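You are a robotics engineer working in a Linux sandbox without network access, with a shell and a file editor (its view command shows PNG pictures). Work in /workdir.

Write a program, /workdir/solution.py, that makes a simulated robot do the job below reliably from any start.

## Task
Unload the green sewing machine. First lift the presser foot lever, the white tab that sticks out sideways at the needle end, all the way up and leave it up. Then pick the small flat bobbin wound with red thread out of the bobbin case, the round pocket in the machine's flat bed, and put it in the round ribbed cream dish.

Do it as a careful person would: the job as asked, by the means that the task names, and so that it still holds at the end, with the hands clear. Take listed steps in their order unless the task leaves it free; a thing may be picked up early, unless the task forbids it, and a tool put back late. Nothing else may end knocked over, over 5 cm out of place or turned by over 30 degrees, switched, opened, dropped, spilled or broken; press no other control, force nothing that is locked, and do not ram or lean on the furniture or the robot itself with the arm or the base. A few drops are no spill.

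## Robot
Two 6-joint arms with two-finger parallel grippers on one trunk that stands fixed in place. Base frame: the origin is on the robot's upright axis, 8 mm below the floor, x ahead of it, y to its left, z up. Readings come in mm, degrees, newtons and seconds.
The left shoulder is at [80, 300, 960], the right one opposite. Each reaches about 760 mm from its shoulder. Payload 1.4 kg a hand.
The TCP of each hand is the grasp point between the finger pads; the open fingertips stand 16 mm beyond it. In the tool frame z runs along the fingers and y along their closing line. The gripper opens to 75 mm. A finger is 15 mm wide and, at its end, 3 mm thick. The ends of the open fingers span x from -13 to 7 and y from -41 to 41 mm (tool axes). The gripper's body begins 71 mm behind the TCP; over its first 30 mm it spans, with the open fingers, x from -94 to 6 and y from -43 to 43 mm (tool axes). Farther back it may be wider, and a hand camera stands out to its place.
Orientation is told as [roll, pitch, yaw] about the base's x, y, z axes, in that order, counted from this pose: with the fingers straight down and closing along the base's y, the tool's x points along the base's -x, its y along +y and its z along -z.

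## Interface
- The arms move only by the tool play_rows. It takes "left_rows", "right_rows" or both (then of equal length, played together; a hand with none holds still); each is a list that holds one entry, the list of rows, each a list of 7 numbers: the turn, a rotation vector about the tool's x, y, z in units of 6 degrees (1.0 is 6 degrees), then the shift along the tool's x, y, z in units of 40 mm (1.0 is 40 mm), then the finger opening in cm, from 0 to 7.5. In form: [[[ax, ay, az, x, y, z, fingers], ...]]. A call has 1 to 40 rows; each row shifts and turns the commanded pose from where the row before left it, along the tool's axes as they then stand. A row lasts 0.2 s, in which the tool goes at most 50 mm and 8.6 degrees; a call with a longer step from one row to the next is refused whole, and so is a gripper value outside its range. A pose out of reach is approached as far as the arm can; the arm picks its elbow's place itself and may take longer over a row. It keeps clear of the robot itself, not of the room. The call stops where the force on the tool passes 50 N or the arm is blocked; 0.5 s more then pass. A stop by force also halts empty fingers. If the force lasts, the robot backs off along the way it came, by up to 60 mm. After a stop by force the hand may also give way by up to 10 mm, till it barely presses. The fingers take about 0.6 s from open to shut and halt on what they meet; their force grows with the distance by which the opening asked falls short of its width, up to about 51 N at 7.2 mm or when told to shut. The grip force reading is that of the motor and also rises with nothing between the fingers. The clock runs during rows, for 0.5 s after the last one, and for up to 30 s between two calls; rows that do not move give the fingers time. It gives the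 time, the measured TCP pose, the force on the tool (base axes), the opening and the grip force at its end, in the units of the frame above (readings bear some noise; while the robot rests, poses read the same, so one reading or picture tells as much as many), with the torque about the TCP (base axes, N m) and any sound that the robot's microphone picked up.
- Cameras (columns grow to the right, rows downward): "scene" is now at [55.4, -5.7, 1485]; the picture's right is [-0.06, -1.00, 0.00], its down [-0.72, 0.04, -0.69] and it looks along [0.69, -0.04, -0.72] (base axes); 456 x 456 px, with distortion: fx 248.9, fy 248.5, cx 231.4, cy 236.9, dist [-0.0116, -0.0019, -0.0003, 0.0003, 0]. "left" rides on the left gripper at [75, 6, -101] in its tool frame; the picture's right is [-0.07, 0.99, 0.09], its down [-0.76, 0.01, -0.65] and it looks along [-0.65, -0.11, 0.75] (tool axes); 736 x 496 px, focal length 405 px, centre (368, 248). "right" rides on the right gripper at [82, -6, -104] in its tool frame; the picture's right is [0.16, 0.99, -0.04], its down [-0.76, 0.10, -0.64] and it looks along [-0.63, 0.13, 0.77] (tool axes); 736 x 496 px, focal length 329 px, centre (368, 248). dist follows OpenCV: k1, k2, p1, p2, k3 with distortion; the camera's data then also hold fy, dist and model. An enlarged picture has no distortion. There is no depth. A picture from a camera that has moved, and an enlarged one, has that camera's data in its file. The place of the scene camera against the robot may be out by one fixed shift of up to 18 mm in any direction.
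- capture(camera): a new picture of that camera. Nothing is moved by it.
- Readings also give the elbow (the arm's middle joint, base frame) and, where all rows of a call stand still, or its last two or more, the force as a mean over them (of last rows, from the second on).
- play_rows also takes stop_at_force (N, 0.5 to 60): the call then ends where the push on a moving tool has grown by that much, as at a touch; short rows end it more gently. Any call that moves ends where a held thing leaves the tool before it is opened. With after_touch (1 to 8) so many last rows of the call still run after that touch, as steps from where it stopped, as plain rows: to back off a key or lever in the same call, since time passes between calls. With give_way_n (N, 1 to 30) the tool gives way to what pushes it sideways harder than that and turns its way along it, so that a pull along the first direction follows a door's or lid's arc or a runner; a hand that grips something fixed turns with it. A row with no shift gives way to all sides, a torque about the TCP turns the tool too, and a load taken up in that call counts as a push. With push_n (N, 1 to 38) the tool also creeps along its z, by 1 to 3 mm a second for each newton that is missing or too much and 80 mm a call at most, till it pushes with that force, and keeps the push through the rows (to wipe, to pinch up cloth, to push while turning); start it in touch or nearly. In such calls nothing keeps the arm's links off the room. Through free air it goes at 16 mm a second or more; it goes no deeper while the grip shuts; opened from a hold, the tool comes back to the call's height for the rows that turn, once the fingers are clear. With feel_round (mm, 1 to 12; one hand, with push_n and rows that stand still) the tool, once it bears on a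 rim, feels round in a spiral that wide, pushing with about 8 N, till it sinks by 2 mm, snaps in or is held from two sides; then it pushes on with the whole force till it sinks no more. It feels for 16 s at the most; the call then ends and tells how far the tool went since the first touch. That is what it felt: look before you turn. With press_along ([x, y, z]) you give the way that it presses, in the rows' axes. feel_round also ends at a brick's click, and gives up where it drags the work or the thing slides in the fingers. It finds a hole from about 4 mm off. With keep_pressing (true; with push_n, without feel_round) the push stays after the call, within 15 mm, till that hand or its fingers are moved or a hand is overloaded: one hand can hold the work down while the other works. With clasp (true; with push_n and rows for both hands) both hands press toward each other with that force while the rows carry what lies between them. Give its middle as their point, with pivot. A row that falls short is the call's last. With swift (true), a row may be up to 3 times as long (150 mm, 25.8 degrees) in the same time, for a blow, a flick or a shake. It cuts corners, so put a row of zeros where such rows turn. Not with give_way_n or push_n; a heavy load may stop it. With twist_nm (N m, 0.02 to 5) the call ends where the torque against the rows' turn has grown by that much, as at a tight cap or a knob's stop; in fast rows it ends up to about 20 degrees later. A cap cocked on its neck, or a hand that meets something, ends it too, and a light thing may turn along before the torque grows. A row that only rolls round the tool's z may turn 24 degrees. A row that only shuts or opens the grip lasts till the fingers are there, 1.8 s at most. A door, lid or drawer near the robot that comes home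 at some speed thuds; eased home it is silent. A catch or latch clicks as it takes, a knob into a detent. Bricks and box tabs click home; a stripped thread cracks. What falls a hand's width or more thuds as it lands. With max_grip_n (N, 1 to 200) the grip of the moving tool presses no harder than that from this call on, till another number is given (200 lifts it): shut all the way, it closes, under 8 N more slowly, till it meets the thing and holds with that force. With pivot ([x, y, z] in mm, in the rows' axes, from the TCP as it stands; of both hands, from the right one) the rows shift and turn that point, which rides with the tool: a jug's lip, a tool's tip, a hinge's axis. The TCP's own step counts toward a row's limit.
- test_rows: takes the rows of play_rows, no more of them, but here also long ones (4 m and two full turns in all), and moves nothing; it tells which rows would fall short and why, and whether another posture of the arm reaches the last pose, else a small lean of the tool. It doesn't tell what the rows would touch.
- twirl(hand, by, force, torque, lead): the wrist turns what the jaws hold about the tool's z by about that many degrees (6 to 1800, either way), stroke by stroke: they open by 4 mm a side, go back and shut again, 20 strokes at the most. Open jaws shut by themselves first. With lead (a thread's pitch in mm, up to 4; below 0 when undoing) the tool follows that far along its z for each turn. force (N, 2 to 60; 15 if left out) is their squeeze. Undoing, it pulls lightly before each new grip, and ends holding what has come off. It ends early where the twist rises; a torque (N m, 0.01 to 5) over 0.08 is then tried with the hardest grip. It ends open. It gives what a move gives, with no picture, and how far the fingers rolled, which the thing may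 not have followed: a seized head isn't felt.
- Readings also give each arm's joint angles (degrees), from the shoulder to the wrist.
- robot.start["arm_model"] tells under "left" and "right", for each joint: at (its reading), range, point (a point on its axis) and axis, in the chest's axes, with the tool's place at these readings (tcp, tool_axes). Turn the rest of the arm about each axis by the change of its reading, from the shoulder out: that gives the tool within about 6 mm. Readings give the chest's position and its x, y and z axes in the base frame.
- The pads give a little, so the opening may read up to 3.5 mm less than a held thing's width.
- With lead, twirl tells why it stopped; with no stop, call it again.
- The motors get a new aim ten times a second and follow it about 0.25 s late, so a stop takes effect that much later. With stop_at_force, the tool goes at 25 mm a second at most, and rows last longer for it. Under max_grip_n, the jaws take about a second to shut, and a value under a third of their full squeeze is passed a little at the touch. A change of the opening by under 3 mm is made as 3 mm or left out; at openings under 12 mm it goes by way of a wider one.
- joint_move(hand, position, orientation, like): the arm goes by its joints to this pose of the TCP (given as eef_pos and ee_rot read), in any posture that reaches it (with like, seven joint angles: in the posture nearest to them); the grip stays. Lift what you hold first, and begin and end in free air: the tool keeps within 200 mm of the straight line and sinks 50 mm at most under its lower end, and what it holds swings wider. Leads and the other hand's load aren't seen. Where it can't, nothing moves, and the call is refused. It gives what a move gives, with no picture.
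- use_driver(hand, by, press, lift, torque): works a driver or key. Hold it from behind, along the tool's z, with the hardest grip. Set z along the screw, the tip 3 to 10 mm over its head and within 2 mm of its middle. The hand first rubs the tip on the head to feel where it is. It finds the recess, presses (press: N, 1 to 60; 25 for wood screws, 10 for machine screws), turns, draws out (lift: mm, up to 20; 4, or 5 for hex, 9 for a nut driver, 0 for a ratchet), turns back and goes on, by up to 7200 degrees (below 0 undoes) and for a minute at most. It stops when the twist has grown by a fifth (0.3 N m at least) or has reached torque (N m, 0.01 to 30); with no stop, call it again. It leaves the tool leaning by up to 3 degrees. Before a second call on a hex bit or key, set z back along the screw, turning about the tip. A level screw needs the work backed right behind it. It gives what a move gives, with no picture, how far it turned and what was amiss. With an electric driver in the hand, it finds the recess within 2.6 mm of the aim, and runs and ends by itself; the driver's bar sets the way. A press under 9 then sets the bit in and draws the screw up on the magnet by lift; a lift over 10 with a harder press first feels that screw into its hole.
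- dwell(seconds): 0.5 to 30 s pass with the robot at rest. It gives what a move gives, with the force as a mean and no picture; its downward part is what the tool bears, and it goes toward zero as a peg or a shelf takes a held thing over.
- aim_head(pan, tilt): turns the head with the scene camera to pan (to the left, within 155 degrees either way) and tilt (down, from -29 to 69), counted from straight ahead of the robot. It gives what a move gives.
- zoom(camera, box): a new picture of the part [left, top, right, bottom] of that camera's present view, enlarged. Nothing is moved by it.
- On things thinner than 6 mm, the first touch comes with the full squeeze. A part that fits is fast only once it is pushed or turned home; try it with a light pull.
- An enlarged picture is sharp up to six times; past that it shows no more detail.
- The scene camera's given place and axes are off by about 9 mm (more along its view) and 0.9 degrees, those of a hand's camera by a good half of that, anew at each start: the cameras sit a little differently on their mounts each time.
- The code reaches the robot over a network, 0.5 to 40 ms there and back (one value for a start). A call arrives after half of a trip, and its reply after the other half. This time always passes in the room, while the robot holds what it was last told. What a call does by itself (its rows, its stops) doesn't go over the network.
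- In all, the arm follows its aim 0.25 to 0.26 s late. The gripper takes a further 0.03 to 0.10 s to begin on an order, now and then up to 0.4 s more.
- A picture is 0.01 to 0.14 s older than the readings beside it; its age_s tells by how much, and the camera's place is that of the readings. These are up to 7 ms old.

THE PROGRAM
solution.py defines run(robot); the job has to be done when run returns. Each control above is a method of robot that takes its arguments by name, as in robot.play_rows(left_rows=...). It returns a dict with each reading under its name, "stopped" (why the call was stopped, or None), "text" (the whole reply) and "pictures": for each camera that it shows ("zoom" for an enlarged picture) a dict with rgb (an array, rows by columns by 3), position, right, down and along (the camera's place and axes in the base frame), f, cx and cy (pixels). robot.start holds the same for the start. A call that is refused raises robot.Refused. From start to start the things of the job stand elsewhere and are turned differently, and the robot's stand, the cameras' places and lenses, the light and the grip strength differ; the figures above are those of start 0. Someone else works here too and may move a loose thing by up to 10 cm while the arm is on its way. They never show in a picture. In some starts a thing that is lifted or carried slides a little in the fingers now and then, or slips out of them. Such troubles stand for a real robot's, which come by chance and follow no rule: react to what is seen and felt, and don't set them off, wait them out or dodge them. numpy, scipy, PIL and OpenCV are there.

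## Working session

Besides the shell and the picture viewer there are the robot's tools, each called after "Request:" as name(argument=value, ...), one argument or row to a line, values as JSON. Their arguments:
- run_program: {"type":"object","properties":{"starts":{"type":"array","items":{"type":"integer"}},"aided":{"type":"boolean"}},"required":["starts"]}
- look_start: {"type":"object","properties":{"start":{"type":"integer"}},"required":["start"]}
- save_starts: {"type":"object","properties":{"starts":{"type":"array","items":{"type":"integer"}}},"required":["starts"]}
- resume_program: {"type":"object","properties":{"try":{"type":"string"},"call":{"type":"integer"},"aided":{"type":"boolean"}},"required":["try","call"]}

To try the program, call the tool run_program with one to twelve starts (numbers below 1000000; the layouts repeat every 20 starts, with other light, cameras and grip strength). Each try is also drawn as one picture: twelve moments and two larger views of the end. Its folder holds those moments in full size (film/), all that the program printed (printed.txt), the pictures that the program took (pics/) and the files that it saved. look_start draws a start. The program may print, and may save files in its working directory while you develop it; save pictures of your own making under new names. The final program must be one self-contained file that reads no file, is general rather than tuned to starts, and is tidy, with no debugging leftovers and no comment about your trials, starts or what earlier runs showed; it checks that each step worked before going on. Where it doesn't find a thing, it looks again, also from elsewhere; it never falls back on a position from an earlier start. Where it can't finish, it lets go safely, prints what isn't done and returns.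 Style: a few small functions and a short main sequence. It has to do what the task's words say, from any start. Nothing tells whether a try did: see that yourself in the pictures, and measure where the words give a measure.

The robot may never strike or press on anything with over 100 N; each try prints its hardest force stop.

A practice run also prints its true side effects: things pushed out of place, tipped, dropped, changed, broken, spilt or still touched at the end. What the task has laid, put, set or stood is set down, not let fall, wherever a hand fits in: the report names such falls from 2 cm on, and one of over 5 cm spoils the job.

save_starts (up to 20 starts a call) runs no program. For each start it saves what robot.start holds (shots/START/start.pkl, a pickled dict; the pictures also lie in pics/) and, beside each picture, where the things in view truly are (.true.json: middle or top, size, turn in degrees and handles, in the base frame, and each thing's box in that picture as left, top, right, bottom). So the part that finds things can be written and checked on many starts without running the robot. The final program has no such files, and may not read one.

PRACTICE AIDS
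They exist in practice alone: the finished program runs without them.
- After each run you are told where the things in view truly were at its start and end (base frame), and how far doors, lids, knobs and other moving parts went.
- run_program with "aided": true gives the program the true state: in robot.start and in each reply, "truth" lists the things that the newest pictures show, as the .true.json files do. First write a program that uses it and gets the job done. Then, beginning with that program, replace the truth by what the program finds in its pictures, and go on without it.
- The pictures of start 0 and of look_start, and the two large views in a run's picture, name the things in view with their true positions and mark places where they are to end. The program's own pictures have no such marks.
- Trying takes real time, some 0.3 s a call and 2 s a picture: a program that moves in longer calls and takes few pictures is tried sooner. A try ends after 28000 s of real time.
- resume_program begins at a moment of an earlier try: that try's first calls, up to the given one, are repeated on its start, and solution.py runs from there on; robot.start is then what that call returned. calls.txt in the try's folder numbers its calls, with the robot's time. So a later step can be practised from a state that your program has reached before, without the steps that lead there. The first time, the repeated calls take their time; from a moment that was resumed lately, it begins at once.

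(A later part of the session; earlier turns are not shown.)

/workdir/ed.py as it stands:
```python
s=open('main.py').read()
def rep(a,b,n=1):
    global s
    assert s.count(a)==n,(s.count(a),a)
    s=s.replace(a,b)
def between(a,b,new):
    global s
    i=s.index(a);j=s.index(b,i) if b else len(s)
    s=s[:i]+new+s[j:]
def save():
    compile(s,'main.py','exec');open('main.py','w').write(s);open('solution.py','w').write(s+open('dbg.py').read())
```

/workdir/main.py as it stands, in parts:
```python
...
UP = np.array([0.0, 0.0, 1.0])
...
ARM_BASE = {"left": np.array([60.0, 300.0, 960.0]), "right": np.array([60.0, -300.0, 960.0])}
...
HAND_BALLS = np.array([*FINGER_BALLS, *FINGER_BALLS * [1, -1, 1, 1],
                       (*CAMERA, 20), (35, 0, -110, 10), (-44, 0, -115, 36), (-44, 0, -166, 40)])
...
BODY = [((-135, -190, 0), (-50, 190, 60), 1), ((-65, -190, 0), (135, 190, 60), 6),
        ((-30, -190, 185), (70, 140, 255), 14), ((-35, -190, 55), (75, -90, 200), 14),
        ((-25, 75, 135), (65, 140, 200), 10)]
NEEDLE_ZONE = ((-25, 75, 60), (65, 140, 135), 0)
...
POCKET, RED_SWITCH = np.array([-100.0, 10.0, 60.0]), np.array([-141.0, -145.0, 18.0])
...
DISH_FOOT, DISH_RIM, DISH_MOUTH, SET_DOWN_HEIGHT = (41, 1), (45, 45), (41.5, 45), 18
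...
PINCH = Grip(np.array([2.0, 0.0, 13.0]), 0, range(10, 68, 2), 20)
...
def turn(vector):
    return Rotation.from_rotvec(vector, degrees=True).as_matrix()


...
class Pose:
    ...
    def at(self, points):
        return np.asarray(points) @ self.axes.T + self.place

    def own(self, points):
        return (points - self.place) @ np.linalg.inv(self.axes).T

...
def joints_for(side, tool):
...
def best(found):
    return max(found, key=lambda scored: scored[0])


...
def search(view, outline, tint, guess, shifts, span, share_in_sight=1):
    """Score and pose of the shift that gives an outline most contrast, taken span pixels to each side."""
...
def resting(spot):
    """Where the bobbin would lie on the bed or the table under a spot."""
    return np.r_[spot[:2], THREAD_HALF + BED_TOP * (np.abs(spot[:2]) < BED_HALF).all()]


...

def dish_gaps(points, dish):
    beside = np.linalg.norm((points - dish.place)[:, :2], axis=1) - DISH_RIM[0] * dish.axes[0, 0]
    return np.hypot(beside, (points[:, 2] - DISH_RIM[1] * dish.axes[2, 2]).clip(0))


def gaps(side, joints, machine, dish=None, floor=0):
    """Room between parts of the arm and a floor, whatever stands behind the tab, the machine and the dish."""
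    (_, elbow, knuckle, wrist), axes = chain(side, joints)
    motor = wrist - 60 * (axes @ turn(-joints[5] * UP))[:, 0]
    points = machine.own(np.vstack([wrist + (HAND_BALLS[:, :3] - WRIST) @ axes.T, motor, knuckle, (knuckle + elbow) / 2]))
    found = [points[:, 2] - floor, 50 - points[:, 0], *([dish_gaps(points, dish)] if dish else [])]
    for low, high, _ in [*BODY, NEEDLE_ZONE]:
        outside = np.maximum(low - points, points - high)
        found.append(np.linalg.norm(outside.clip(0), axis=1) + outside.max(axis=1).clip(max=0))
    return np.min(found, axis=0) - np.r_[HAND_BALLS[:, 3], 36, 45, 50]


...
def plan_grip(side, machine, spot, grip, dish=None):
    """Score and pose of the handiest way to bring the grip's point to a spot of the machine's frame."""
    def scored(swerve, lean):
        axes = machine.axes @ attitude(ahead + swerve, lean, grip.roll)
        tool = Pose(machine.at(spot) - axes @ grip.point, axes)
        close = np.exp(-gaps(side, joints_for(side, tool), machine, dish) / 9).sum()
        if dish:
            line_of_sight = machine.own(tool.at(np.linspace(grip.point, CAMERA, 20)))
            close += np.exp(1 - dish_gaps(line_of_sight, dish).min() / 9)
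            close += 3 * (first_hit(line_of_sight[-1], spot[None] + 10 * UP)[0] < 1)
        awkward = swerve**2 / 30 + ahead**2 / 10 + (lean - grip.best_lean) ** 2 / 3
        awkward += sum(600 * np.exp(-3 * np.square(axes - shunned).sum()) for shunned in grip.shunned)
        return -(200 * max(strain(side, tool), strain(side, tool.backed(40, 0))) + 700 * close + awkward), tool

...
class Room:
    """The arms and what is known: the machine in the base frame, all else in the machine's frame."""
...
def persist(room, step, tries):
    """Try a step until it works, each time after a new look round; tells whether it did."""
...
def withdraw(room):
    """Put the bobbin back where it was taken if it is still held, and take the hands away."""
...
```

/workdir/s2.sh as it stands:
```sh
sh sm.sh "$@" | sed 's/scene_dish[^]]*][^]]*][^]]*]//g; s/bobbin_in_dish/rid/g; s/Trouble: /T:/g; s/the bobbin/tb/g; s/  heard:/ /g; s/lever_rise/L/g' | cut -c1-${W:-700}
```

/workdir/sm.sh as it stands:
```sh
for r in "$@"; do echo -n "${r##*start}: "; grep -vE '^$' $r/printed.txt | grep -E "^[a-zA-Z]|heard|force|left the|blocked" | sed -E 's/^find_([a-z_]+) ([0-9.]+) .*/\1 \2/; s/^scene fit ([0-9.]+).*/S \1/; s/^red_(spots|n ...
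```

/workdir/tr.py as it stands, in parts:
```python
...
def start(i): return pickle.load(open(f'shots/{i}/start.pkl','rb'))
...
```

```bash
cd /workdir && W=1500 sh s2.sh runs/026*; grep -v '^$' runs/026_start127/printed.txt | sed -n '/TESTDROP/,$p' | cut -c1-200
```

```text
127: S.89  f.98 m.81 m.8 #15 w29.6 click m.85 L 12.0 S.9  m.83 b.87 b.86 b.85 b.52 TESTDROP.53 #48 w40.3 thud T:test drop S.86  b_in_dish.0 b_in_dish.0 b_in_dish.0 m.78 d.57 b_in_dish.0 m.88 b.48 b.51 b.57 b.66 b.86 b.85 b.82 b.83 #114 w16.4 stopped in row 1 (right hand): the force on the tool passed its limit at 50 N (the readings are fro T:stopped in row 1 (right hand): the force on the tool passed its limit at 50 N (the readings are from  S.86  d.25 T:the dish was not found S.88  d.25 T:the dish was not found S.85  d.24 T:the dish was not found S.87  d.27 T:the dish was not found S.87  d.27 T:the dish was not found S.87  d.28 T:the dish was not found Not done: the lever is up, but tb is not in the dish. 
130: S.6 S.84  f.91 m.87 m.83 #21 w36.3 click m.88 L 12.0 S.83  m.87 b.74 b.69 b.77 b.79 b.86 TESTDROP.18 #64 w40.3 thud,thud T:test drop S.83  b_in_dish.0 b_in_dish.0 b_in_dish.0 m 1.0 d.62 b_in_dish.0 m.23 d.65 b_in_dish.0 m.79 d.56 b_in_dish.0 m 1.0 b.0 b.0 T:tb was not found S.82  b_in_dish.0 b_in_dish.0 b_in_dish.0 m 1.0 d.64 b_in_dish.0 m.05 d.6 b_in_dish.0 m.79 d.61 b_in_dish.0 m.75 b.0 b.0 T:tb was not found S.83  b_in_dish.0 b_in_dish.0 b_in_dish.0 m 1.0 d.66 b_in_dish.0 m.1 d.6 b_in_dish.0 m.79 d.61 b_in_dish.0 m.75 b.0 b.0 T:tb was not found S.83  b_in_dish.0 b_in_dish.0 b_in_dish.0 m 1.0 d.63 b_in_dish.0 m.08 d.59 b_in_dish.0 m.79 d.58 b_in_dish.0 m.69 b.0 b.0 T:tb was not found S.81  b_in_dish.0 b_in_dish.0 b_in_dish.0 m 1.0 d.66 b_in_dish.0 m.1 d.63 b_in_dish.0 m.79 d.54 b_in_dish.0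 m.66 b.0 b.0 T:tb was not found S.81  b_in_dish.0 b_in_dish.0 b_in_dish.0 m 1.0 d.72 b_in_dish.0 m.18 d.58 b_in_dish.0 m.8 d.81 b_in_dish.0 m.74 b.0 b.0 T:tb was not found S.81  b_in_dish.0 b_in_dish.0 b_in_dish.0 m 1.0 d.62 b_in_dish.0 m.08 d.57 b_in_dish.0 m.79 d.55 b_in_dish.0 m.65 b.0 b.0 T:tb was not found Not done: the lever is up, but tb is not in the dish. 
132: S.9  f.95 m.69 m.66 #17 w33.6 click m.71 L 11.0 S.88  m.55 b.64 b.73 b.69 b.73 b.44 TESTDROP.25 T:test drop S.85  b_in_dish.0 b_in_dish.0 b_in_dish.0 m.73 d.77 b_in_dish.0 m.94 d.7 b_in_dish.0 m.56 b.0 b.0 T:tb was not found S.85  b_in_dish.0 m.64 b.88 b.84 b.84 b.74 d.79 d.89 d.78 b_in_dish 1.0 
142: S.56 S.74  f.89 m.92 m.88 #20 w33.5 click m.94 L 11.5 S.74  f.94 m.83 b.48 b.52 b.56 b.64 b.62 TESTDROP.12 #60 w39.6 thud,thud,thud T:test drop S.75  b_in_dish.0 b_in_dish.0 b_in_dish.0 m.28 d.78 b_in_dish.0 m.0 d.62 b_in_dish.0 m.76 d.8 b_in_dish.0 m.04 b.0 b.0 T:tb was not found S.71  b_in_dish.0 b_in_dish.0 b_in_dish.0 m.28 d.74 b_in_dish.0 m.0 d.7 b_in_dish.0 m.76 d.78 b_in_dish.0 m.76 b.0 b.0 T:tb was not found S.69  b_in_dish.0 b_in_dish.0 b_in_dish.0 m.3 d.75 b_in_dish.0 m.0 d.6 b_in_dish.0 m.75 d.82 b_in_dish.0 m.05 b.0 b.0 T:tb was not found S.73  b_in_dish.0 b_in_dish.0 b_in_dish.0 m.25 d.69 b_in_dish.0 m.0 d.81 b_in_dish.0 m.75 d.78 b_in_dish.0 m.82 b.0 b.0 T:tb was not found S.71  b_in_dish.0 b_in_dish.0 b_in_dish.0 m.28 d.77 b_in_dish.0 m.0 d.72 b_in_dish.0 m.73 d.73 b_in_dish.0 m.0 b.0 b.0 T:tb was not found S.73  b_in_dish.0 b_in_dish.0 b_in_dish.0 m.2 d.74 b_in_dish.0 m.0 d.69 b_in_dish.0 m.75 d.69 b_in_dish.0 m.91 b.0 b.0 T:tb was not found S.71  b_in_dish.0 b_in_dish.0 b_in_dish.0 m.28 d.72 b_in_dish.0 m.0 d.83 b_in_dish.0 m.75 d.72 b_in_dish.0 m.86 b.0 b.0 T:tb was not found Not done: the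 lever is up, but tb is not in the dish. 
206: S.63 S.83  f.69 m.79 m.67 #23 w33.8 click m.75 L 12.0 S.83  f.86 m.69 b.82 b.86 b.88 b.85 TESTDROP.07 T:test drop S.83  b_in_dish.0 f.83 m.8 b.73 b.84 b.85 b.85 b.85 d.74 d.74 d.84 b_in_dish 1.0 
207: S.92  f.95 m.85 m.9 #18 w29.2 click m.93 L 12.0 S.9  m.8 b.85 b.86 b.85 b.49 TESTDROP.07 T:test drop S.89  b_in_dish.0 m.76 b.5 b.53 b.59 b.63 b.71 b.68 b.69 T:the hand did not get where it was sent S.91  b_in_dish.0 m.79 b.78 b.53 b.57 b.63 b.75 b.72 b.2 d.69 d.87 d.87 b_in_dish 1.0 
TESTDROP 0.53
  #47 61.3 r _travel/carry_to_dish [693.7,-166.6,924.0] e [-1.1,0.5,-5.1] w 19.2 
  #48 63.0 r _travel/carry_to_dish [640.0,-176.6,930.3] e [0.6,-0.7,-1.4] w 40.3  heard:thud
  #49 64.3 r fingers/_travel [638.7,-177.1,929.6] e [-0.7,-1.2,-2.1] w 0.0 
Trouble: test drop
  #50 68.4 r send_home/survey [392.2,-298.6,885.0] e [-0.9,1.1,0.4] w 0.0 
find_machine 0.92 [826.0,-81.7,770.6] up [0.0,-0.0] yaw 46.0 
scene fit 0.86 [826.2,-80.6,769.6]
scene_dish 0.92 [561.9,-184.0,769.6] up [0.0,0.0] yaw 46.0 [89.3,42.8]
bobbin_in_dish 0.0
red_spots [[-234.4,-355.3,5.0]]
bobbin_in_dish 0.0
red_spots [[-234.1,-355.2,5.0]]
bobbin_in_dish 0.0
red_spots []
  #62 76.8 r travel/_travel [595.1,-176.2,918.0] e [-2.7,0.1,-1.0] w 59.6 
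find_machine_near 0.78 [646.3,-197.9,780.3] up [5.1,-1.4] yaw 48.1 
find_dish 0.57 [549.5,-187.0,779.2] up [4.7,-1.9] yaw 48.1 
bobbin_in_dish 0.0
red_spots [[-228.3,84.6,5.0],[-146.6,-196.6,5.0],[92.0,-1637.4,5.0]]
  #64 89.7 r travel/_travel [583.2,-216.1,861.0] e [-1.2,1.6,-2.6] w 39.6 
  #65 90.6 r travel/_travel [583.2,-216.1,860.7] e [-1.2,1.6,-2.9] w 39.6 
find_machine_near 0.88 [600.3,-190.6,784.9] up [2.8,1.0] yaw 46.9 
find_bobbin 0.48 [607.2,-171.7,782.0] up [-55.1,-14.4] yaw -75.3 
  #69 96.2 r line/reach [598.5,-203.4,862.4] e [-1.2,-2.5,0.9] w 39.6 
  #70 97.1 r reach/locate_bobbin [601.2,-200.4,861.9] e [1.5,0.5,0.4] w 39.6 
  #71 98.1 r reach/locate_bobbin [599.0,-199.9,860.4] e [-0.7,1.0,-1.1] w 39.6 
find_bobbin 0.51 [610.8,-162.6,776.2] up [56.5,7.6] yaw 97.7 
  #75 102.6 r line/reach [605.6,-171.1,841.1] e [3.7,-2.9,10.9] w 39.6 
  #76 103.5 r reach/hover_over_bobbin [608.9,-167.5,840.3] e [7.0,0.7,10.1] w 39.6 
  #77 104.4 r reach/hover_over_bobbin [608.5,-167.2,840.0] e [6.6,1.0,9.8] w 39.5 
  #78 105.3 r reach/hover_over_bobbin [612.9,-163.3,837.8] e [11.0,4.9,7.6] w 39.5 
find_bobbin 0.57 [612.5,-175.9,790.3] up [-54.9,-15.2] yaw -74.5 
  #81 108.2 r line/reach [611.8,-171.4,840.9] e [5.1,9.5,16.5] w 39.7 
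  #82 109.2 r reach/hover_over_bobbin [612.2,-172.6,839.7] e [5.5,8.3,15.3] w 39.8 
  #83 110.1 r reach/hover_over_bobbin [617.1,-174.4,839.4] e [10.4,6.5,15.0] w 39.7 
  #84 111.0 r reach/hover_over_bobbin [614.6,-182.7,822.2] e [7.9,-1.8,-2.2] w 39.6 
find_bobbin 0.66 [618.1,-180.1,791.4] up [-55.3,-13.9] yaw -75.8 
  #87 113.8 r line/reach [609.7,-184.9,827.6] e [-2.1,-0.3,2.1] w 39.6 
  #88 114.8 r reach/hover_over_bobbin [610.3,-185.4,823.7] e [-1.5,-0.8,-1.8] w 39.6 
  #89 115.7 r reach/hover_over_bobbin [609.6,-185.0,821.2] e [-2.2,-0.4,-4.3] w 39.6 
  #90 116.6 r reach/hover_over_bobbin [612.2,-185.9,829.9] e [0.4,-1.3,4.4] w 39.6 
find_bobbin 0.86 [617.6,-178.1,793.7] up [-55.3,-13.8] yaw -76.0 
  #93 119.3 r line/reach [615.6,-183.7,821.1] e [-0.2,-0.9,3.6] w 39.7 
  #94 120.2 r reach/straddle_bobbin [616.6,-183.0,821.5] e [0.8,-0.2,4.0] w 39.6 
  #95 121.3 r reach/straddle_bobbin [617.6,-182.8,821.1] e [1.8,0.0,3.6] w 39.7 
  #96 122.2 r reach/straddle_bobbin [617.8,-182.4,820.7] e [2.0,0.4,3.2] w 39.7 
  #97 123.7 r line/straddle_bobbin [618.9,-181.4,820.2] e [3.1,1.4,14.7] w 39.7 
find_bobbin 0.85 [622.3,-175.2,794.2] up [-56.2,-9.8] yaw -80.1 
  #100 126.4 r line/reach [618.6,-182.0,820.7] e [1.8,-0.6,10.2] w 39.7 
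  #101 127.3 r reach/straddle_bobbin [618.8,-182.1,820.5] e [2.0,-0.7,10.0] w 39.7 
  #102 128.2 r reach/straddle_bobbin [619.0,-182.0,820.4] e [2.2,-0.6,9.9] w 39.7 
  #103 129.2 r reach/straddle_bobbin [622.4,-179.3,820.1] e [5.6,2.1,9.6] w 39.7 
  #104 130.7 r line/straddle_bobbin [621.3,-179.7,815.9] e [4.5,1.7,17.4] w 39.6 
find_bobbin 0.82 [627.5,-174.9,794.3] up [-56.5,-7.6] yaw -82.4 
  #107 133.6 r line/reach [620.3,-181.5,812.8] e [0.7,-0.3,5.9] w 39.7 
  #108 134.5 r reach/straddle_bobbin [620.2,-181.7,812.8] e [0.6,-0.5,5.9] w 39.7 
  #109 135.4 r reach/straddle_bobbin [624.1,-180.3,813.3] e [4.5,0.9,6.4] w 39.7 
  #110 136.4 r reach/straddle_bobbin [624.6,-179.9,813.0] e [5.0,1.3,6.1] w 39.6 
  #111 137.9 r line/straddle_bobbin [626.0,-178.7,811.9] e [6.0,2.4,17.0] w 39.7 
find_bobbin 0.83 [631.8,-175.2,795.9] up [-56.7,-5.8] yaw -84.2 
  #114 140.4 r fingers/pick_bobbin [628.0,-179.4,814.5] e [8.0,1.7,19.6] w 16.4 stopped in row 1 (right hand): the force on the tool passed its limit at 50 N (the readings are from after the stop); th
  #115 142.2 r line/rise [618.1,-182.2,839.8] e [-4.6,-2.1,-8.4] w 16.1 
Trouble: stopped in row 1 (right hand): the force on the tool passed its limit at 50 N (the readings are from after the stop); the commanded pose is now the measured one
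  #116 147.2 r send_home/survey [392.9,-299.9,882.0] e [-0.2,-0.2,-2.6] w 16.1 
find_machine 0.92 [829.2,-64.1,771.9] up [0.0,0.0] yaw 45.8 
scene fit 0.86 [829.1,-63.0,770.8]
scene_dish 0.27 [1008.3,-400.0,770.8] up [0.0,0.0] yaw 46.0 [85.7,42.8]
  #122 153.4 r travel/_travel [536.8,-175.1,899.2] e [-5.7,-3.0,-3.9] w 16.1 
find_dish 0.25 [627.6,-85.4,764.7] up [0.2,-0.7] yaw 46.0 
Trouble: the dish was not found
  #124 157.6 r send_home/survey [392.8,-301.2,885.9] e [-0.3,-1.5,1.3] w 16.1 
find_machine 0.92 [829.5,-64.6,771.5] up [0.0,-0.0] yaw 45.9 
scene fit 0.88 [829.4,-63.1,770.5]
scene_dish 0.25 [1008.9,-400.5,770.6] up [0.0,0.0] yaw 46.0 [85.8,42.8]
  #130 164.0 r travel/_travel [538.0,-174.3,898.3] e [-4.8,-2.0,-4.5] w 16.1 
find_dish 0.25 [629.0,-85.0,763.5] up [0.1,-0.4] yaw 46.0 
Trouble: the dish was not found
  #132 168.1 r send_home/survey [391.9,-300.1,884.7] e [-1.2,-0.4,0.1] w 16.1 
find_machine 0.92 [830.5,-63.9,770.6] up [0.0,-0.0] yaw 46.2 
scene fit 0.85 [829.2,-63.1,770.7]
scene_dish 0.51 [888.2,-254.0,770.7] up [0.0,0.0] yaw 46.0 [84.8,42.4]
  #138 174.4 r travel/_travel [539.9,-174.3,898.3] e [-2.9,-1.7,-4.7] w 16.1 
find_dish 0.24 [665.0,-69.9,728.6] up [0.2,-0.5] yaw 46.0 
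Trouble: the dish was not found
  #140 178.6 r send_home/survey [389.5,-301.0,884.6] e [-3.6,-1.3,0.0] w 16.1 
find_machine 0.91 [829.2,-63.9,771.7] up [0.0,-0.0] yaw 45.8 
scene fit 0.87 [829.3,-63.1,770.6]
scene_dish 0.26 [1009.0,-400.7,770.6] up [0.0,0.0] yaw 46.0 [85.7,42.9]
  #146 184.8 r travel/_travel [538.5,-174.4,897.7] e [-4.2,-2.1,-5.2] w 16.1 
find_dish 0.27 [603.4,-97.2,792.7] up [0.1,-0.4] yaw 46.0 
Trouble: the dish was not found
  #148 189.0 r send_home/survey [390.7,-300.8,882.3] e [-2.4,-1.1,-2.3] w 16.1 
find_machine 0.93 [830.2,-64.0,771.3] up [0.0,-0.0] yaw 46.4 
scene fit 0.87 [829.3,-63.1,770.7]
scene_dish 0.27 [1008.7,-400.6,770.7] up [0.0,0.0] yaw 46.0 [85.7,42.9]
  #154 195.3 r travel/_travel [540.6,-174.5,898.4] e [-2.1,-2.3,-4.6] w 16.1 
find_dish 0.27 [635.1,-83.8,763.2] up [0.0,-0.4] yaw 46.0 
Trouble: the dish was not found
  #156 199.5 r send_home/survey [391.5,-300.3,883.0] e [-1.6,-0.6,-1.6] w 16.1 
find_machine 0.93 [830.6,-64.3,770.6] up [0.0,-0.0] yaw 46.3 
scene fit 0.87 [829.2,-63.1,770.7]
scene_dish 0.57 [887.7,-253.7,770.7] up [0.0,0.0] yaw 46.0 [85.1,42.7]
  #162 205.7 r travel/_travel [539.1,-175.3,898.6] e [-3.7,-2.8,-4.3] w 16.1 
find_dish 0.28 [604.0,-98.3,793.3] up [0.1,-0.4] yaw 46.0 
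Trouble: the dish was not found
Not done: the lever is up, but the bobbin is not in the dish.
  #164 211.3 r travel/_travel [604.5,-172.5,853.1] e [-3.3,-0.0,-3.0] w 16.1 
  #165 212.4 r line/set_down [604.4,-172.3,848.6] e [-3.4,0.2,-2.5] w 16.1 
  #166 214.3 r line/reach [604.9,-171.1,810.9] e [-2.9,1.4,-0.2] w 16.1 
  #167 215.3 r reach/set_down [606.5,-171.4,810.7] e [-1.3,1.1,-0.4] w 16.1 
  #168 216.2 r reach/set_down [606.2,-173.8,810.8] e [-1.6,-1.3,-0.3] w 16.1 
  #169 217.1 r reach/set_down [608.9,-173.3,811.1] e [1.1,-0.8,0.0] w 16.1 
  #170 218.9 r line/set_down [609.7,-171.7,809.1] e [1.9,0.8,13.0] w 15.9 
  #171 220.0 r fingers/set_down [609.2,-172.1,807.0] e [1.4,0.4,10.9] w 30.0 
  #172 222.5 r line/rise [607.1,-175.1,867.0] e [-0.6,-2.6,0.9] w 30.0 
  #173 227.3 r send_home/withdraw [395.1,-300.0,884.6] e [2.0,-0.3,0.0] w 30.0 
```

View /workdir/runs/026_start127/film.png

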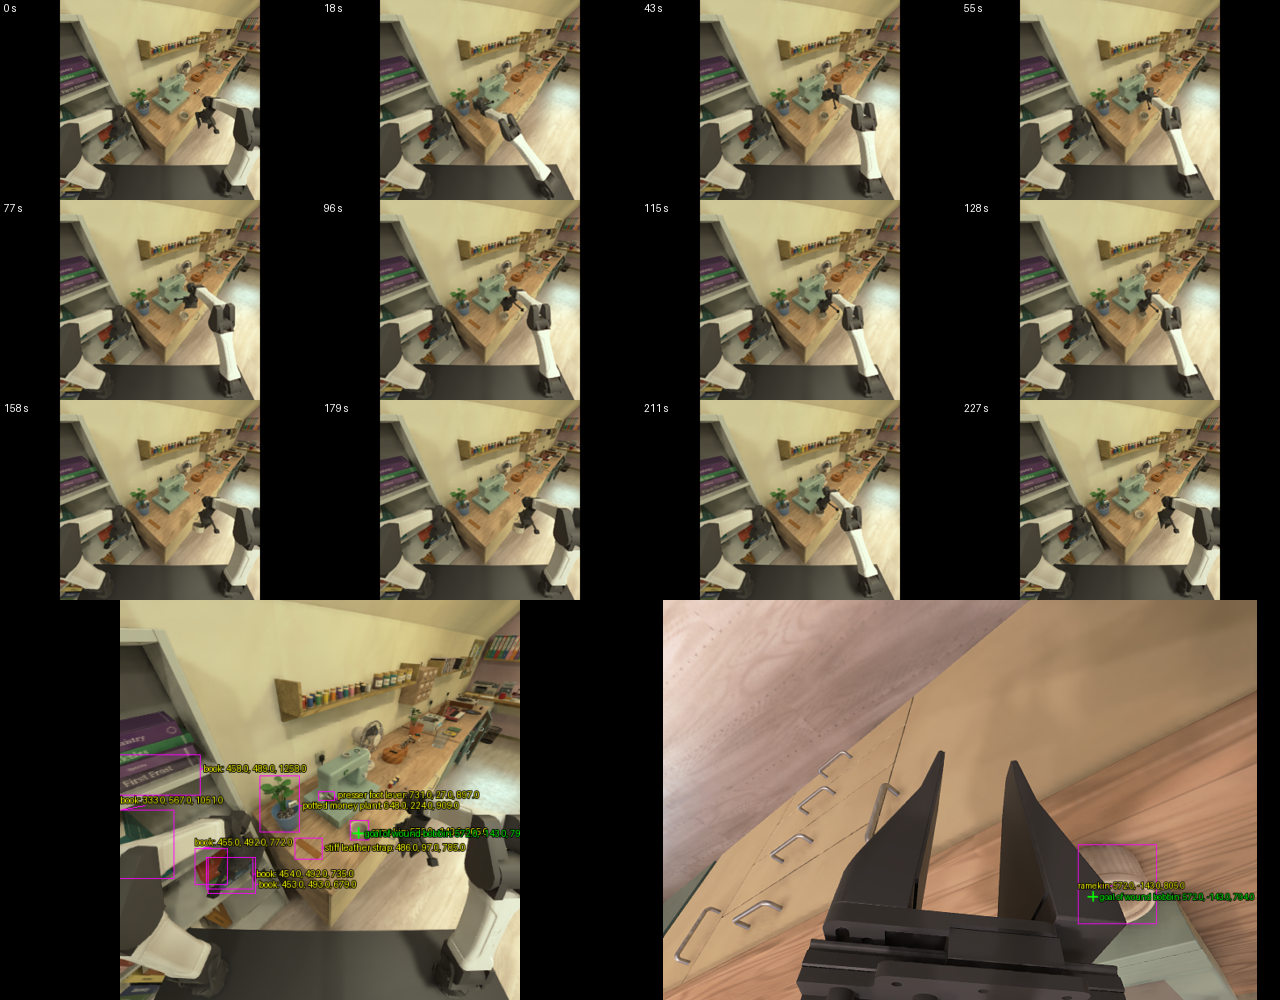

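```bash
cd /workdir && python - <<'E'
import glob,re,numpy as np
rows=[]
for f in sorted(glob.glob('runs/0[12]*_start*/printed.txt')):
    L=[l for l in open(f).read().split('\n') if l.strip()]
    for i,l in enumerate(L):
        if 'fingers/pick_bobbin' in l:
            j=max(k for k in range(i) if 'line/straddle' in L[k]) if any('line/straddle' in x for x in L[:i]) else None
            if j is None: continue
            e=eval(re.search(r' e (\[.*?\])',L[j]).group(1));w=float(re.search(r' w ([\d.-]+)',L[i+1] if ' w ' in L[i+1] else l).group(1))
            # errors at the reach 12 mm above
            k=j-1
            e2=eval(re.search(r' e (\[.*?\])',L[k]).group(1))
            rows.append((round(float(np.linalg.norm(e)),1),e[2],round(float(np.linalg.norm(e2)),1),w,f[5:-12],any('TESTDROP' in x for x in L[:i])))
rows.sort()
print(len(rows))
for r in rows[-25:]: print(r)
print(np.percentile([r[0] for r in rows],[10,50,90]))
print(sorted(rows,key=lambda r:r[2])[-12:])
E
grep -l "thud" runs/0*/printed.txt | while read f; do if ! grep -q TESTDROP $f; then echo $f $(grep thud $f | head -2| cut -c1-90); fi; done
```

```text
73
(6.7, 6.4, 1.7, 19.2, '022_start160', False)
(6.7, 6.5, 0.8, 19.1, '024_start117', False)
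(6.9, 6.7, 1.7, 19.5, '018_start100', True)
(7.0, 6.0, 1.2, 19.1, '019_start125', False)
(7.0, 6.7, 2.0, 22.3, '024_start127', True)
(7.2, 6.6, 1.4, 19.1, '018_start112', False)
(7.2, 6.9, 3.9, 19.1, '020_start159', False)
(7.3, 6.9, 1.8, 19.0, '020_start146', False)
(7.3, 7.2, 0.6, 19.6, '024_start130', False)
(7.4, 7.4, 1.6, 19.6, '023_start130', False)
(7.6, 7.2, 1.1, 19.0, '026_start206', False)
(7.9, 6.9, 0.7, 19.2, '026_start127', False)
(8.1, 5.9, 1.1, 19.0, '026_start207', False)
(8.2, 7.4, 1.1, 19.5, '024_start129', False)
(8.3, 6.5, 7.4, 19.6, '024_start132', False)
(8.7, 6.8, 3.6, 19.1, '022_start112', False)
(8.7, 7.9, 3.2, 18.9, '019_start138', False)
(9.1, 8.7, 1.3, 19.0, '026_start206', True)
(9.1, 9.0, 0.6, 19.1, '018_start110', False)
(10.8, 7.9, 3.4, 19.2, '020_start154', False)
(14.7, 12.1, 1.6, 19.0, '019_start131', False)
(17.9, 15.3, 5.9, 18.5, '018_start107', False)
(18.2, 17.0, 8.0, 16.1, '026_start127', True)
(20.9, 13.9, 12.1, 19.6, '023_start130', True)
(51.0, 50.9, 30.0, 0.0, '022_start142', True)
[1.74 5.   9.02]
[(10.8, 7.9, 3.4, 19.2, '020_start154', False), (8.7, 6.8, 3.6, 19.1, '022_start112', False), (7.2, 6.9, 3.9, 19.1, '020_start159', False), (0.7, -0.2, 4.6, 19.5, '018_start121', True), (2.3, 2.1, 4.8, 19.5, '023_start142', True), (17.9, 15.3, 5.9, 18.5, '018_start107', False), (1.1, -1.0, 6.4, 0.0, '023_start127', True), (4.3, 1.3, 6.5, 19.4, '024_start129', True), (8.3, 6.5, 7.4, 19.6, '024_start132', False), (18.2, 17.0, 8.0, 16.1, '026_start127', True), (20.9, 13.9, 12.1, 19.6, '023_start130', True), (51.0, 50.9, 30.0, 0.0, '022_start142', True)]
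```

```bash
cd /workdir && for f in runs/0*/printed.txt; do if ! grep -q TESTDROP $f; then if grep -q "not in the fingers\|slipped" $f; then echo $f; grep -B3 "not in the fingers\|slipped" $f | grep -v '^--' | cut -c1-110 | head -4; fi; fi; done | tail -90
```

```text
(no output)
```

```bash
cd /workdir && python - <<'E'
import glob,re,numpy as np
rows=[];first=[]
for f in sorted(glob.glob('runs/01[89]_start*/printed.txt')+glob.glob('runs/02*_start*/printed.txt')):
    L=[l for l in open(f).read().split('\n') if l.strip()];drop=False
    for i,l in enumerate(L):
        drop=drop or 'TESTDROP' in l
        m=re.search(r'#(\d+) \S+ [lr] (\S+) .*? e (\[.*?\])',l)
        if m and m.group(2).startswith('reach/'): rows.append((round(float(np.linalg.norm(eval(m.group(3)))),1),m.group(3),m.group(2),f[5:-12],m.group(1),drop))
        if m and m.group(2)=='line/reach': first.append((round(float(np.linalg.norm(eval(m.group(3)))),1),m.group(3),m.group(2),f[5:-12],m.group(1),drop))
print(len(rows),len(first))
for r in sorted(x for x in rows if not x[-1])[-14:]: print(r)
print()
for r in sorted(x for x in rows if x[-1])[-30:]: print(r)
print()
for r in sorted(x for x in first if not x[-1])[-8:]: print(r)
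E
```

```text
562 472
(8.4, '[2.8,0.9,7.9]', 'reach/straddle_bobbin', '022_start112', '42', False)
(9.0, '[2.8,1.0,8.5]', 'reach/straddle_bobbin', '022_start178', '42', False)
(9.1, '[-3.7,-1.3,-8.2]', 'reach/hover_over_bobbin', '019_start127', '36', False)
(9.2, '[-2.6,-0.2,-8.8]', 'reach/straddle_bobbin', '018_start107', '38', False)
(10.1, '[-2.1,0.6,-9.9]', 'reach/hover_over_bobbin', '024_start129', '41', False)
(10.1, '[-3.3,-0.6,-9.5]', 'reach/hover_over_bobbin', '019_start127', '35', False)
(10.3, '[3.2,0.7,9.8]', 'reach/hover_over_bobbin', '026_start130', '42', False)
(10.4, '[2.7,0.1,10.0]', 'reach/hover_over_bobbin', '026_start207', '43', False)
(11.1, '[-2.5,-0.3,-10.8]', 'reach/hover_over_bobbin', '019_start127', '44', False)
(11.3, '[3.1,-0.1,10.9]', 'reach/straddle_bobbin', '020_start146', '50', False)
(11.9, '[4.8,1.7,10.8]', 'reach/straddle_bobbin', '018_start107', '66', False)
(12.0, '[-2.3,3.6,-11.2]', 'reach/straddle_bobbin', '018_start107', '61', False)
(14.4, '[-2.8,-1.0,-14.1]', 'reach/hover_over_bobbin', '023_start127', '79', False)
(33.6, '[-8.8,-1.0,-32.4]', 'reach/hover_over_bobbin', '019_start127', '45', False)

(12.8, '[2.7,-3.1,12.1]', 'reach/hover_over_bobbin', '024_start132', '162', True)
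(13.0, '[3.7,-12.2,2.4]', 'reach/straddle_bobbin', '023_start130', '300', True)
(13.4, '[1.7,-3.6,12.8]', 'reach/hover_over_bobbin', '024_start132', '225', True)
(13.4, '[5.4,-2.6,12.0]', 'reach/pick_bobbin', '022_start142', '150', True)
(13.7, '[0.2,0.2,13.7]', 'reach/hover_over_bobbin', '026_start207', '86', True)
(13.8, '[1.6,-3.0,13.4]', 'reach/hover_over_bobbin', '024_start132', '161', True)
(14.2, '[11.0,4.9,7.6]', 'reach/hover_over_bobbin', '026_start127', '78', True)
(14.3, '[5.9,-3.0,12.7]', 'reach/pick_bobbin', '022_start142', '149', True)
(14.6, '[3.7,-13.8,3.2]', 'reach/straddle_bobbin', '023_start130', '299', True)
(14.7, '[1.2,-3.7,14.2]', 'reach/hover_over_bobbin', '024_start132', '224', True)
(15.3, '[1.4,-3.3,14.9]', 'reach/hover_over_bobbin', '024_start132', '160', True)
(15.5, '[3.6,-5.7,14.0]', 'reach/hover_over_bobbin', '024_start132', '168', True)
(16.2, '[3.4,-6.0,14.7]', 'reach/hover_over_bobbin', '024_start132', '167', True)
(16.2, '[8.6,5.1,12.7]', 'reach/pick_bobbin', '022_start142', '185', True)
(17.0, '[2.8,-9.7,13.7]', 'reach/pick_bobbin', '022_start142', '183', True)
(17.0, '[3.2,-6.4,15.4]', 'reach/hover_over_bobbin', '024_start132', '166', True)
(17.4, '[8.9,5.7,13.8]', 'reach/pick_bobbin', '022_start142', '184', True)
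(17.9, '[-4.1,0.3,-17.4]', 'reach/locate_bobbin', '023_start130', '261', True)
(18.2, '[1.9,-0.7,18.1]', 'reach/straddle_bobbin', '023_start127', '118', True)
(18.3, '[5.5,8.3,15.3]', 'reach/hover_over_bobbin', '026_start127', '82', True)
(19.4, '[10.4,6.5,15.0]', 'reach/hover_over_bobbin', '026_start127', '83', True)
(19.6, '[13.0,-1.8,14.6]', 'reach/pick_bobbin', '022_start142', '113', True)
(20.1, '[12.8,-2.0,15.4]', 'reach/pick_bobbin', '022_start142', '112', True)
(20.3, '[11.8,-3.3,16.2]', 'reach/pick_bobbin', '022_start142', '111', True)
(23.0, '[-3.9,0.8,22.7]', 'reach/hover_over_bobbin', '022_start142', '68', True)
(27.7, '[-2.3,1.8,27.5]', 'reach/hover_over_bobbin', '022_start142', '67', True)
(29.0, '[-2.3,-0.2,28.9]', 'reach/hover_over_bobbin', '022_start142', '66', True)
(30.0, '[-5.7,1.5,29.4]', 'reach/straddle_bobbin', '022_start142', '74', True)
(32.3, '[-3.9,1.1,32.0]', 'reach/straddle_bobbin', '022_start142', '73', True)
(38.1, '[-2.6,0.7,38.0]', 'reach/straddle_bobbin', '022_start142', '72', True)

(7.0, '[-3.3,2.1,-5.8]', 'line/reach', '026_start127', '37', False)
(7.5, '[-2.1,-2.0,-6.9]', 'line/reach', '019_start137', '40', False)
(8.1, '[-2.6,0.9,-7.6]', 'line/reach', '022_start167', '39', False)
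(9.0, '[0.2,0.4,9.0]', 'line/reach', '024_start129', '45', False)
(10.9, '[0.3,-0.4,10.9]', 'line/reach', '019_start127', '43', False)
(11.6, '[3.0,1.4,11.1]', 'line/reach', '020_start159', '45', False)
(11.8, '[2.4,0.5,11.5]', 'line/reach', '019_start131', '46', False)
(14.0, '[7.9,3.2,11.1]', 'line/reach', '018_start107', '65', False)
```

```bash
cd /workdir && ls runs | wc -l; for f in runs/0*/printed.txt; do if ! grep -q TESTDROP $f; then t=$(grep -i "trouble\|left the\|leaves\|slip\|lost" $f | cut -c1-70 | sort | uniq -c | head -3 | tr '\n' ';'); [ -n "$t" ] && echo ${f:5:14} $t; fi; done | cut -c1-220 | tail -50
```

```text
122
008_start29/pr 1 ease r 25.0 [685.2 32.6 920.2] err [-22.8 -14.5 21.8] qerr [ 0. -9.;
013_start52/pr 1 Trouble: the bobbin is not seen in the dish; 7 Trouble: the bobbin was not found;
013_start53/pr 4 Trouble: 7.51 is not a number from 0 to 7.5;
013_start56/pr 8 Trouble: the dish was not found;
013_start60/pr 1 #44 55.2 r travel/carry_to_dish [553.7,-111.7,898.1] e [37.9,-9.0,-3; 1 Trouble: stopped in row 8 (right hand): the held thing left the tool; ;
020_start140/p 1 Trouble: the fingertips were not found;
020_start142/p 2 Trouble: the dish was not found;
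025_start206/p 1 Trouble: the needle end was not found;
025_start207/p 1 Trouble: the bobbin is not seen in the dish; 7 Trouble: the bobbin was not found;
```

```bash
cd /workdir && cat > t51.py <<'E'
exec(open('main.py').read())
cases={'127':(Pose([826,-80.6,769.6],turn(46*UP)),[562,-184,769.6]),'132':None}
import re,glob
def case(r):
    t=open(r+'/printed.txt').read()
    m=re.findall(r'find_machine \S+ (\[.*?\]) up .*? yaw (\S+)',t);f=re.findall(r'scene fit \S+ (\[.*?\])',t);d=re.findall(r'scene_dish \S+ (\[.*?\])',t)
    k=len(re.findall('scene fit',t[:t.index('scene_dish')]))-1
    return Pose(eval(f[k]),turn(float(m[k][1])*UP)),np.array(eval(d[0]))
for r in ('runs/026_start127','runs/026_start132','runs/026_start130','runs/024_start129','runs/022_start160'):
    M,d=case(r);D=Pose(M.own(d),np.eye(3));print(r,D.place.round())
    for R in (46,56,70):
        out=[]
        for a in range(0,360,45):
            spot=resting(D.place+R*turn(a*UP)[:,0])
            sc,tool,side=best((*plan_grip(s,M,spot,PINCH,D),s) for s in ARM_BASE)
            g=(dish_gaps(M.own(tool.at(HAND_BALLS[:,:3])),D)-HAND_BALLS[:,3]).min()
            out.append(f'{sc:.0f}/{g:.0f}/{gaps(side,joints_for(side,tool),M,D).min():.0f}')
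        print('  ',R,*out)
    sc,tool,side=best((*plan_grip(s,M,POCKET,PINCH,D),s) for s in ARM_BASE);print('   pocket',sc,gaps(side,joints_for(side,tool),M,D).min())
E
python t51.py
```

```text
runs/026_start127 [-255.  120.    0.]
   46 -3444/11/4 -3340/12/4 -3376/13/4 -3596/11/4 -3491/12/4 -3407/13/4 -3447/12/4 -3570/11/4
   56 -2712/4/4 -2535/4/4 -2010/7/4 -1928/10/4 -2006/9/4 -2206/5/4 -2655/4/4 -3020/3/3
   70 -3541/-1/-1 -1580/8/4 -1368/14/4 -1342/20/4 -1407/15/4 -1552/13/4 -2062/3/3 -3923/-6/-6
   pocket -3030.025849721159 -1.1842267507546467
runs/026_start132 [-219.   68.    0.]
   46 -3818/9/4 -3546/10/4 -3523/11/4 -3825/1/1 -3575/11/4 -3544/12/4 -3742/7/4 -4818/-1/-1
   56 -4070/2/2 -2836/4/4 -2060/9/4 -2021/10/4 -2137/8/4 -2788/4/4 -3152/3/3 -5101/-3/-3
   70 -5845/-2/-2 -2609/3/3 -1429/14/4 -1440/23/4 -1527/15/4 -1771/8/4 -4050/-5/-5 -5540/-6/-6
   pocket -3185.6900383588268 -1.105153241006633
runs/026_start130 [-248.  144.    0.]
   46 -4115/13/4 -4226/12/4 -4201/2/2 -3778/1/1 -4148/0/0 -4329/12/4 -4433/11/4 -4191/11/4
   56 -3349/4/4 -2811/7/4 -2575/3/3 -2008/10/4 -2226/5/4 -3563/4/4 -3939/4/4 -3457/4/4
   70 -2673/12/4 -2148/12/4 -1595/8/4 -1424/23/4 -1561/11/4 -3180/2/-1 -3962/8/4 -3329/2/2
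   pocket -2615.25901302106 -0.5654639028384736
runs/024_start129 [-267.  350.    0.]
   46 -3400/11/4 -3285/12/4 -3254/13/4 -3343/13/4 -3495/11/4 -3306/13/4 -3273/12/4 -3356/11/4
   56 -2632/4/4 -2483/4/4 -2051/4/4 -1867/9/4 -1835/10/4 -1956/8/4 -2477/4/4 -2553/4/4
   70 -2173/12/4 -1824/3/3 -1383/12/4 -1256/15/4 -1249/21/4 -1328/13/4 -1510/10/4 -2557/-0/-0
   pocket -2491.442672816885 -0.8967606750160257
runs/022_start160 [-239.   70.    0.]
   46 -3448/10/4 -3397/12/4 -3338/13/4 -3336/13/4 -3464/13/4 -3435/12/4 -3284/12/4 -3299/13/4
   56 -2866/4/4 -2693/4/4 -2049/8/4 -2002/10/4 -1890/10/4 -1867/10/4 -2003/7/4 -2521/4/4
   70 -4076/-4/-4 -1886/4/4 -1417/15/4 -1412/14/4 -1301/17/4 -1272/16/4 -1347/13/4 -1756/5/4
   pocket -1859.3061529049066 -0.5654639028384736
```

```bash
cd /workdir && python - <<'E'
exec(open('ed.py').read())
rep('''def dish_gaps(points, dish):
    beside = np.linalg.norm((points - dish.place)[:, :2], axis=1) - DISH_RIM[0] * dish.axes[0, 0]
    return np.hypot(beside, (points[:, 2] - DISH_RIM[1] * dish.axes[2, 2]).clip(0))
''','''def distance_out(beyond):
    """How far points lie outside a solid (below 0: inside), given how far they lie beyond each of its faces."""
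    return np.linalg.norm(beyond.clip(0), axis=1) + beyond.max(axis=1).clip(max=0)


def dish_gaps(points, dish):
    radii = np.linalg.norm((points - dish.place)[:, :2], axis=1)
    return distance_out(np.c_[radii, points[:, 2]] - dish.axes.diagonal()[1:] * DISH_RIM)
''')
rep('''    for low, high, _ in [*BODY, NEEDLE_ZONE]:
        outside = np.maximum(low - points, points - high)
        found.append(np.linalg.norm(outside.clip(0), axis=1) + outside.max(axis=1).clip(max=0))
''','''    found += [distance_out(np.maximum(low - points, points - high)) for low, high, _ in [*BODY, NEEDLE_ZONE]]
''')
rep("close += np.exp(1 - dish_gaps(line_of_sight, dish).min() / 9)","close += np.exp(1 - dish_gaps(line_of_sight, dish).clip(0).min() / 9)")
save()
E
sed -i "s|out.append(f'{sc:.0f}/{g:.0f}/|out.append(f'{side[0]}{sc:.0f}/{g:.0f}/|; s/(46,56,70)/(46,56,70,90)/" t51.py; python t51.py
```

```text
runs/026_start127 [-255.  120.    0.]
   46 r-7458/-7/-7 l-5542/-4/-4 r-3827/1/1 r-3734/1/1 r-3805/1/1 r-4209/-3/-3 r-7436/-7/-7 r-7602/-7/-7
   56 r-5322/-1/-1 r-2761/-2/-2 r-2010/7/4 r-1928/10/4 r-2006/9/4 r-2206/5/4 r-4603/-9/-9 r-5424/1/1
   70 r-3541/-1/-1 r-1580/8/4 r-1368/14/4 r-1342/20/4 r-1407/15/4 r-1552/13/4 r-2062/3/3 r-4042/-6/-6
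   90 r-2392/7/4 r-1268/21/4 r-1132/23/4 r-1133/29/4 r-1216/24/4 r-1301/21/4 r-1445/19/4 r-2115/4/4
   pocket -3030.025849721159 -1.1842267507546467
runs/026_start132 [-219.   68.    0.]
   46 l-12390/-16/-16 l-6299/-9/-9 l-3878/1/1 l-3825/1/1 l-3935/1/1 l-5734/-9/-9 l-12585/-17/-17 l-11716/-13/-13
   56 l-8519/-10/-10 l-3733/-3/-3 l-2060/9/4 l-2021/10/4 l-2137/8/4 l-3009/-2/-2 l-8438/-10/-10 l-8181/-5/-5
   70 l-6494/-5/-5 l-2609/3/3 l-1429/14/4 l-1440/23/4 l-1527/15/4 l-1771/8/4 l-4268/-1/-1 l-6690/-7/-7
   90 l-1179/32/4 l-2144/10/4 l-1205/25/4 l-1235/32/4 l-1333/24/4 l-1445/21/4 l-2378/6/4 l-6096/-5/-5
   pocket -3185.6900383588268 -1.105153241006633
runs/026_start130 [-248.  144.    0.]
   46 l-6430/-6/-6 l-4681/1/1 l-4591/1/1 r-3778/1/1 r-4183/-1/-1 l-7356/-4/-4 l-7309/-4/-4 l-7245/-4/-4
   56 l-3689/3/3 l-2811/7/4 r-2575/3/3 r-2008/10/4 r-2226/5/4 l-5444/5/4 l-5420/4/4 l-5259/4/4
   70 l-2758/12/4 l-2148/12/4 r-1595/8/4 r-1424/23/4 r-1561/11/4 r-3180/2/-1 l-4247/-3/-3 l-3338/2/2
   90 l-3536/7/4 l-1941/25/4 r-1324/25/4 r-1213/36/4 r-1340/29/4 r-2271/19/4 l-2632/11/4 l-2382/15/4
   pocket -2615.25901302106 -0.5654639028384736
runs/024_start129 [-267.  350.    0.]
   46 l-5058/-4/-4 l-4548/1/1 r-4169/-4/-4 r-3673/1/1 r-3647/1/1 r-3760/1/1 r-5694/-10/-10 r-6288/-3/-3
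   56 l-2882/4/4 l-2727/10/4 r-2051/4/4 r-1867/9/4 r-1835/10/4 r-1956/8/4 r-2722/-2/-2 r-4270/5/4
   70 l-2174/12/4 r-1824/3/3 r-1383/12/4 r-1256/15/4 r-1249/21/4 r-1328/13/4 r-1510/10/4 r-2557/-0/-0
   90 r-1309/18/4 r-1227/17/4 r-1109/21/4 r-1050/24/4 r-1046/29/4 r-1116/22/4 r-1198/21/4 r-1273/18/4
   pocket -2491.442672816885 -0.8967606750160257
runs/022_start160 [-239.   70.    0.]
   46 r-6953/-4/-4 r-6819/-5/-5 l-3860/1/1 l-3807/1/1 r-3691/1/1 r-3675/1/1 r-3824/1/1 r-6521/-4/-4
   56 r-5146/3/3 l-3585/-5/-5 l-2049/8/4 l-2002/10/4 r-1890/10/4 r-1867/10/4 r-2003/7/4 r-3529/-6/-6
   70 r-4176/-4/-4 l-1886/4/4 l-1417/15/4 r-1412/14/4 r-1301/17/4 r-1272/16/4 r-1347/13/4 r-1756/5/4
   90 r-4214/3/-4 l-1541/19/4 l-1192/24/4 r-1183/23/4 r-1102/26/4 r-1062/26/4 r-1096/23/4 r-1466/19/4
   pocket -1859.3061529049066 -0.5654639028384736
```

```bash
cd /workdir && sed -n 46,54p runs/026_start127/calls.txt | cut -c1-100; tail -3 solution.py
```

```text
46 59.1 s play_rows
47 61.3 s play_rows
48 63.0 s play_rows
49 64.3 s play_rows
50 68.4 s play_rows
51 68.4 s zoom
52 69.7 s zoom
53 69.8 s zoom
54 69.8 s zoom
    finally:
        _pk.dump(_LOG,open('log2.pkl','wb'));_pk.dump(_J,open('j.pkl','wb'))
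    print('\n'*3000)
```

Request:
resume_program(
  try="026_start127",
  call=50,
)

```text
start 127: the program crashed; ended at 68 s after 0 calls; force stops 0; side effects: none; picture: runs/027_start127/film.png
truly, at the start (base frame, mm): presser foot lever middle [729.0, 25.0, 884.0], slid to 13.2 (shut 0.0, open 13.0); ramekin middle [558.0, -185.0, 805.0], turned 160.0 degrees; book middle [455.0, 492.0, 772.0], turned -45.0 degrees; book middle [454.0, 492.0, 735.0], turned -43.0 degrees; stiff leather strap middle [486.0, 97.0, 785.0], turned -38.0 degrees; book middle [455.0, 492.0, 708.0], turned -45.0 degrees; book middle [333.0, 567.0, 1051.0], turned -44.0 degrees; book middle [453.0, 493.0, 679.0], turned -43.0 degrees; potted money plant middle [648.0, 224.0, 909.0], turned -55.0 degrees; sewing machine switch middle [828.0, -285.0, 801.0], slid to -0.0 (shut 0.0, open 22.0); book middle [458.0, 489.0, 1258.0], turned -43.0 degrees
truly, at the end (base frame, mm): presser foot lever middle [731.0, 27.0, 897.0], slid to 0.0 (shut 0.0, open 13.0); ramekin middle [558.0, -185.0, 805.0], turned 160.0 degrees; book middle [455.0, 492.0, 772.0], turned -45.0 degrees; book middle [454.0, 492.0, 735.0], turned -43.0 degrees; stiff leather strap middle [486.0, 97.0, 785.0], turned -38.0 degrees; book middle [455.0, 492.0, 708.0], turned -45.0 degrees; book middle [333.0, 567.0, 1051.0], turned -44.0 degrees; book middle [453.0, 493.0, 679.0], turned -43.0 degrees; potted money plant middle [648.0, 224.0, 909.0], turned -55.0 degrees; sewing machine switch middle [828.0, -284.0, 801.0], slid to -0.0 (shut 0.0, open 22.0); book middle [458.0, 489.0, 1258.0], turned -43.0 degrees
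truly, parts that move: presser foot lever slides from 0 (shut) to 13 (open) mm: 13.2 at the start, -0 to 13.2 on the way, 0 at the end; sewing machine switch slides from 0 (shut) to 22 (open) mm: -0 at the start, -0 to -0 on the way, -0 at the end; sewing run key slides from 0 (shut) to 3 (open) mm: -0 at the start, -0 to -0 on the way, -0 at the end; stitch length dial turns from 0 (shut) to 120 (open) degrees: 0 at the start, 0 to 0 on the way, 0 at the end
Traceback (most recent call last):
  File "solution.py", line 1006, in run
    try: _run(_Proxy(robot))
         ~~~~^^^^^^^^^^^^^^^
  File "solution.py", line 948, in run
    if not persist(room, lift_lever, 4):
           ~~~~~~~^^^^^^^^^^^^^^^^^^^^^
  File "solution.py", line 925, in persist
    survey(room)
    ~~~~~~^^^^^^
  File "solution.py", line 716, in survey
    score, machine = look_for_machine(room)
                     ~~~~~~~~~~~~~~~~^^^^^^
  File "solution.py", line 693, in look_for_machine
    overview = room.overview()
  File "solution.py", line 651, in overview
    return self.zoom([0, 0, *self.robot.start["pictures"]["scene"]["rgb"].shape[1::-1]])
                             ~~~~~~~~~~~~~~~~~~~~~~~~~~~~^^^^^^^^^
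KeyError: 'scene'
```

```bash
cd /workdir && cat > resume.py <<'E'

_run0=_run
def _run(robot):
    robot.start["pictures"]=robot.capture(camera="scene")["pictures"]
    room=Room(robot);room.other_reds=[np.array([-234.,-355,5])];room.bobbin=np.array([-190.,70,5])
    print(persist(room,move_bobbin,5));withdraw(room)
E
cat main.py dbg.py resume.py > solution.py
```

```text
(no output)
```

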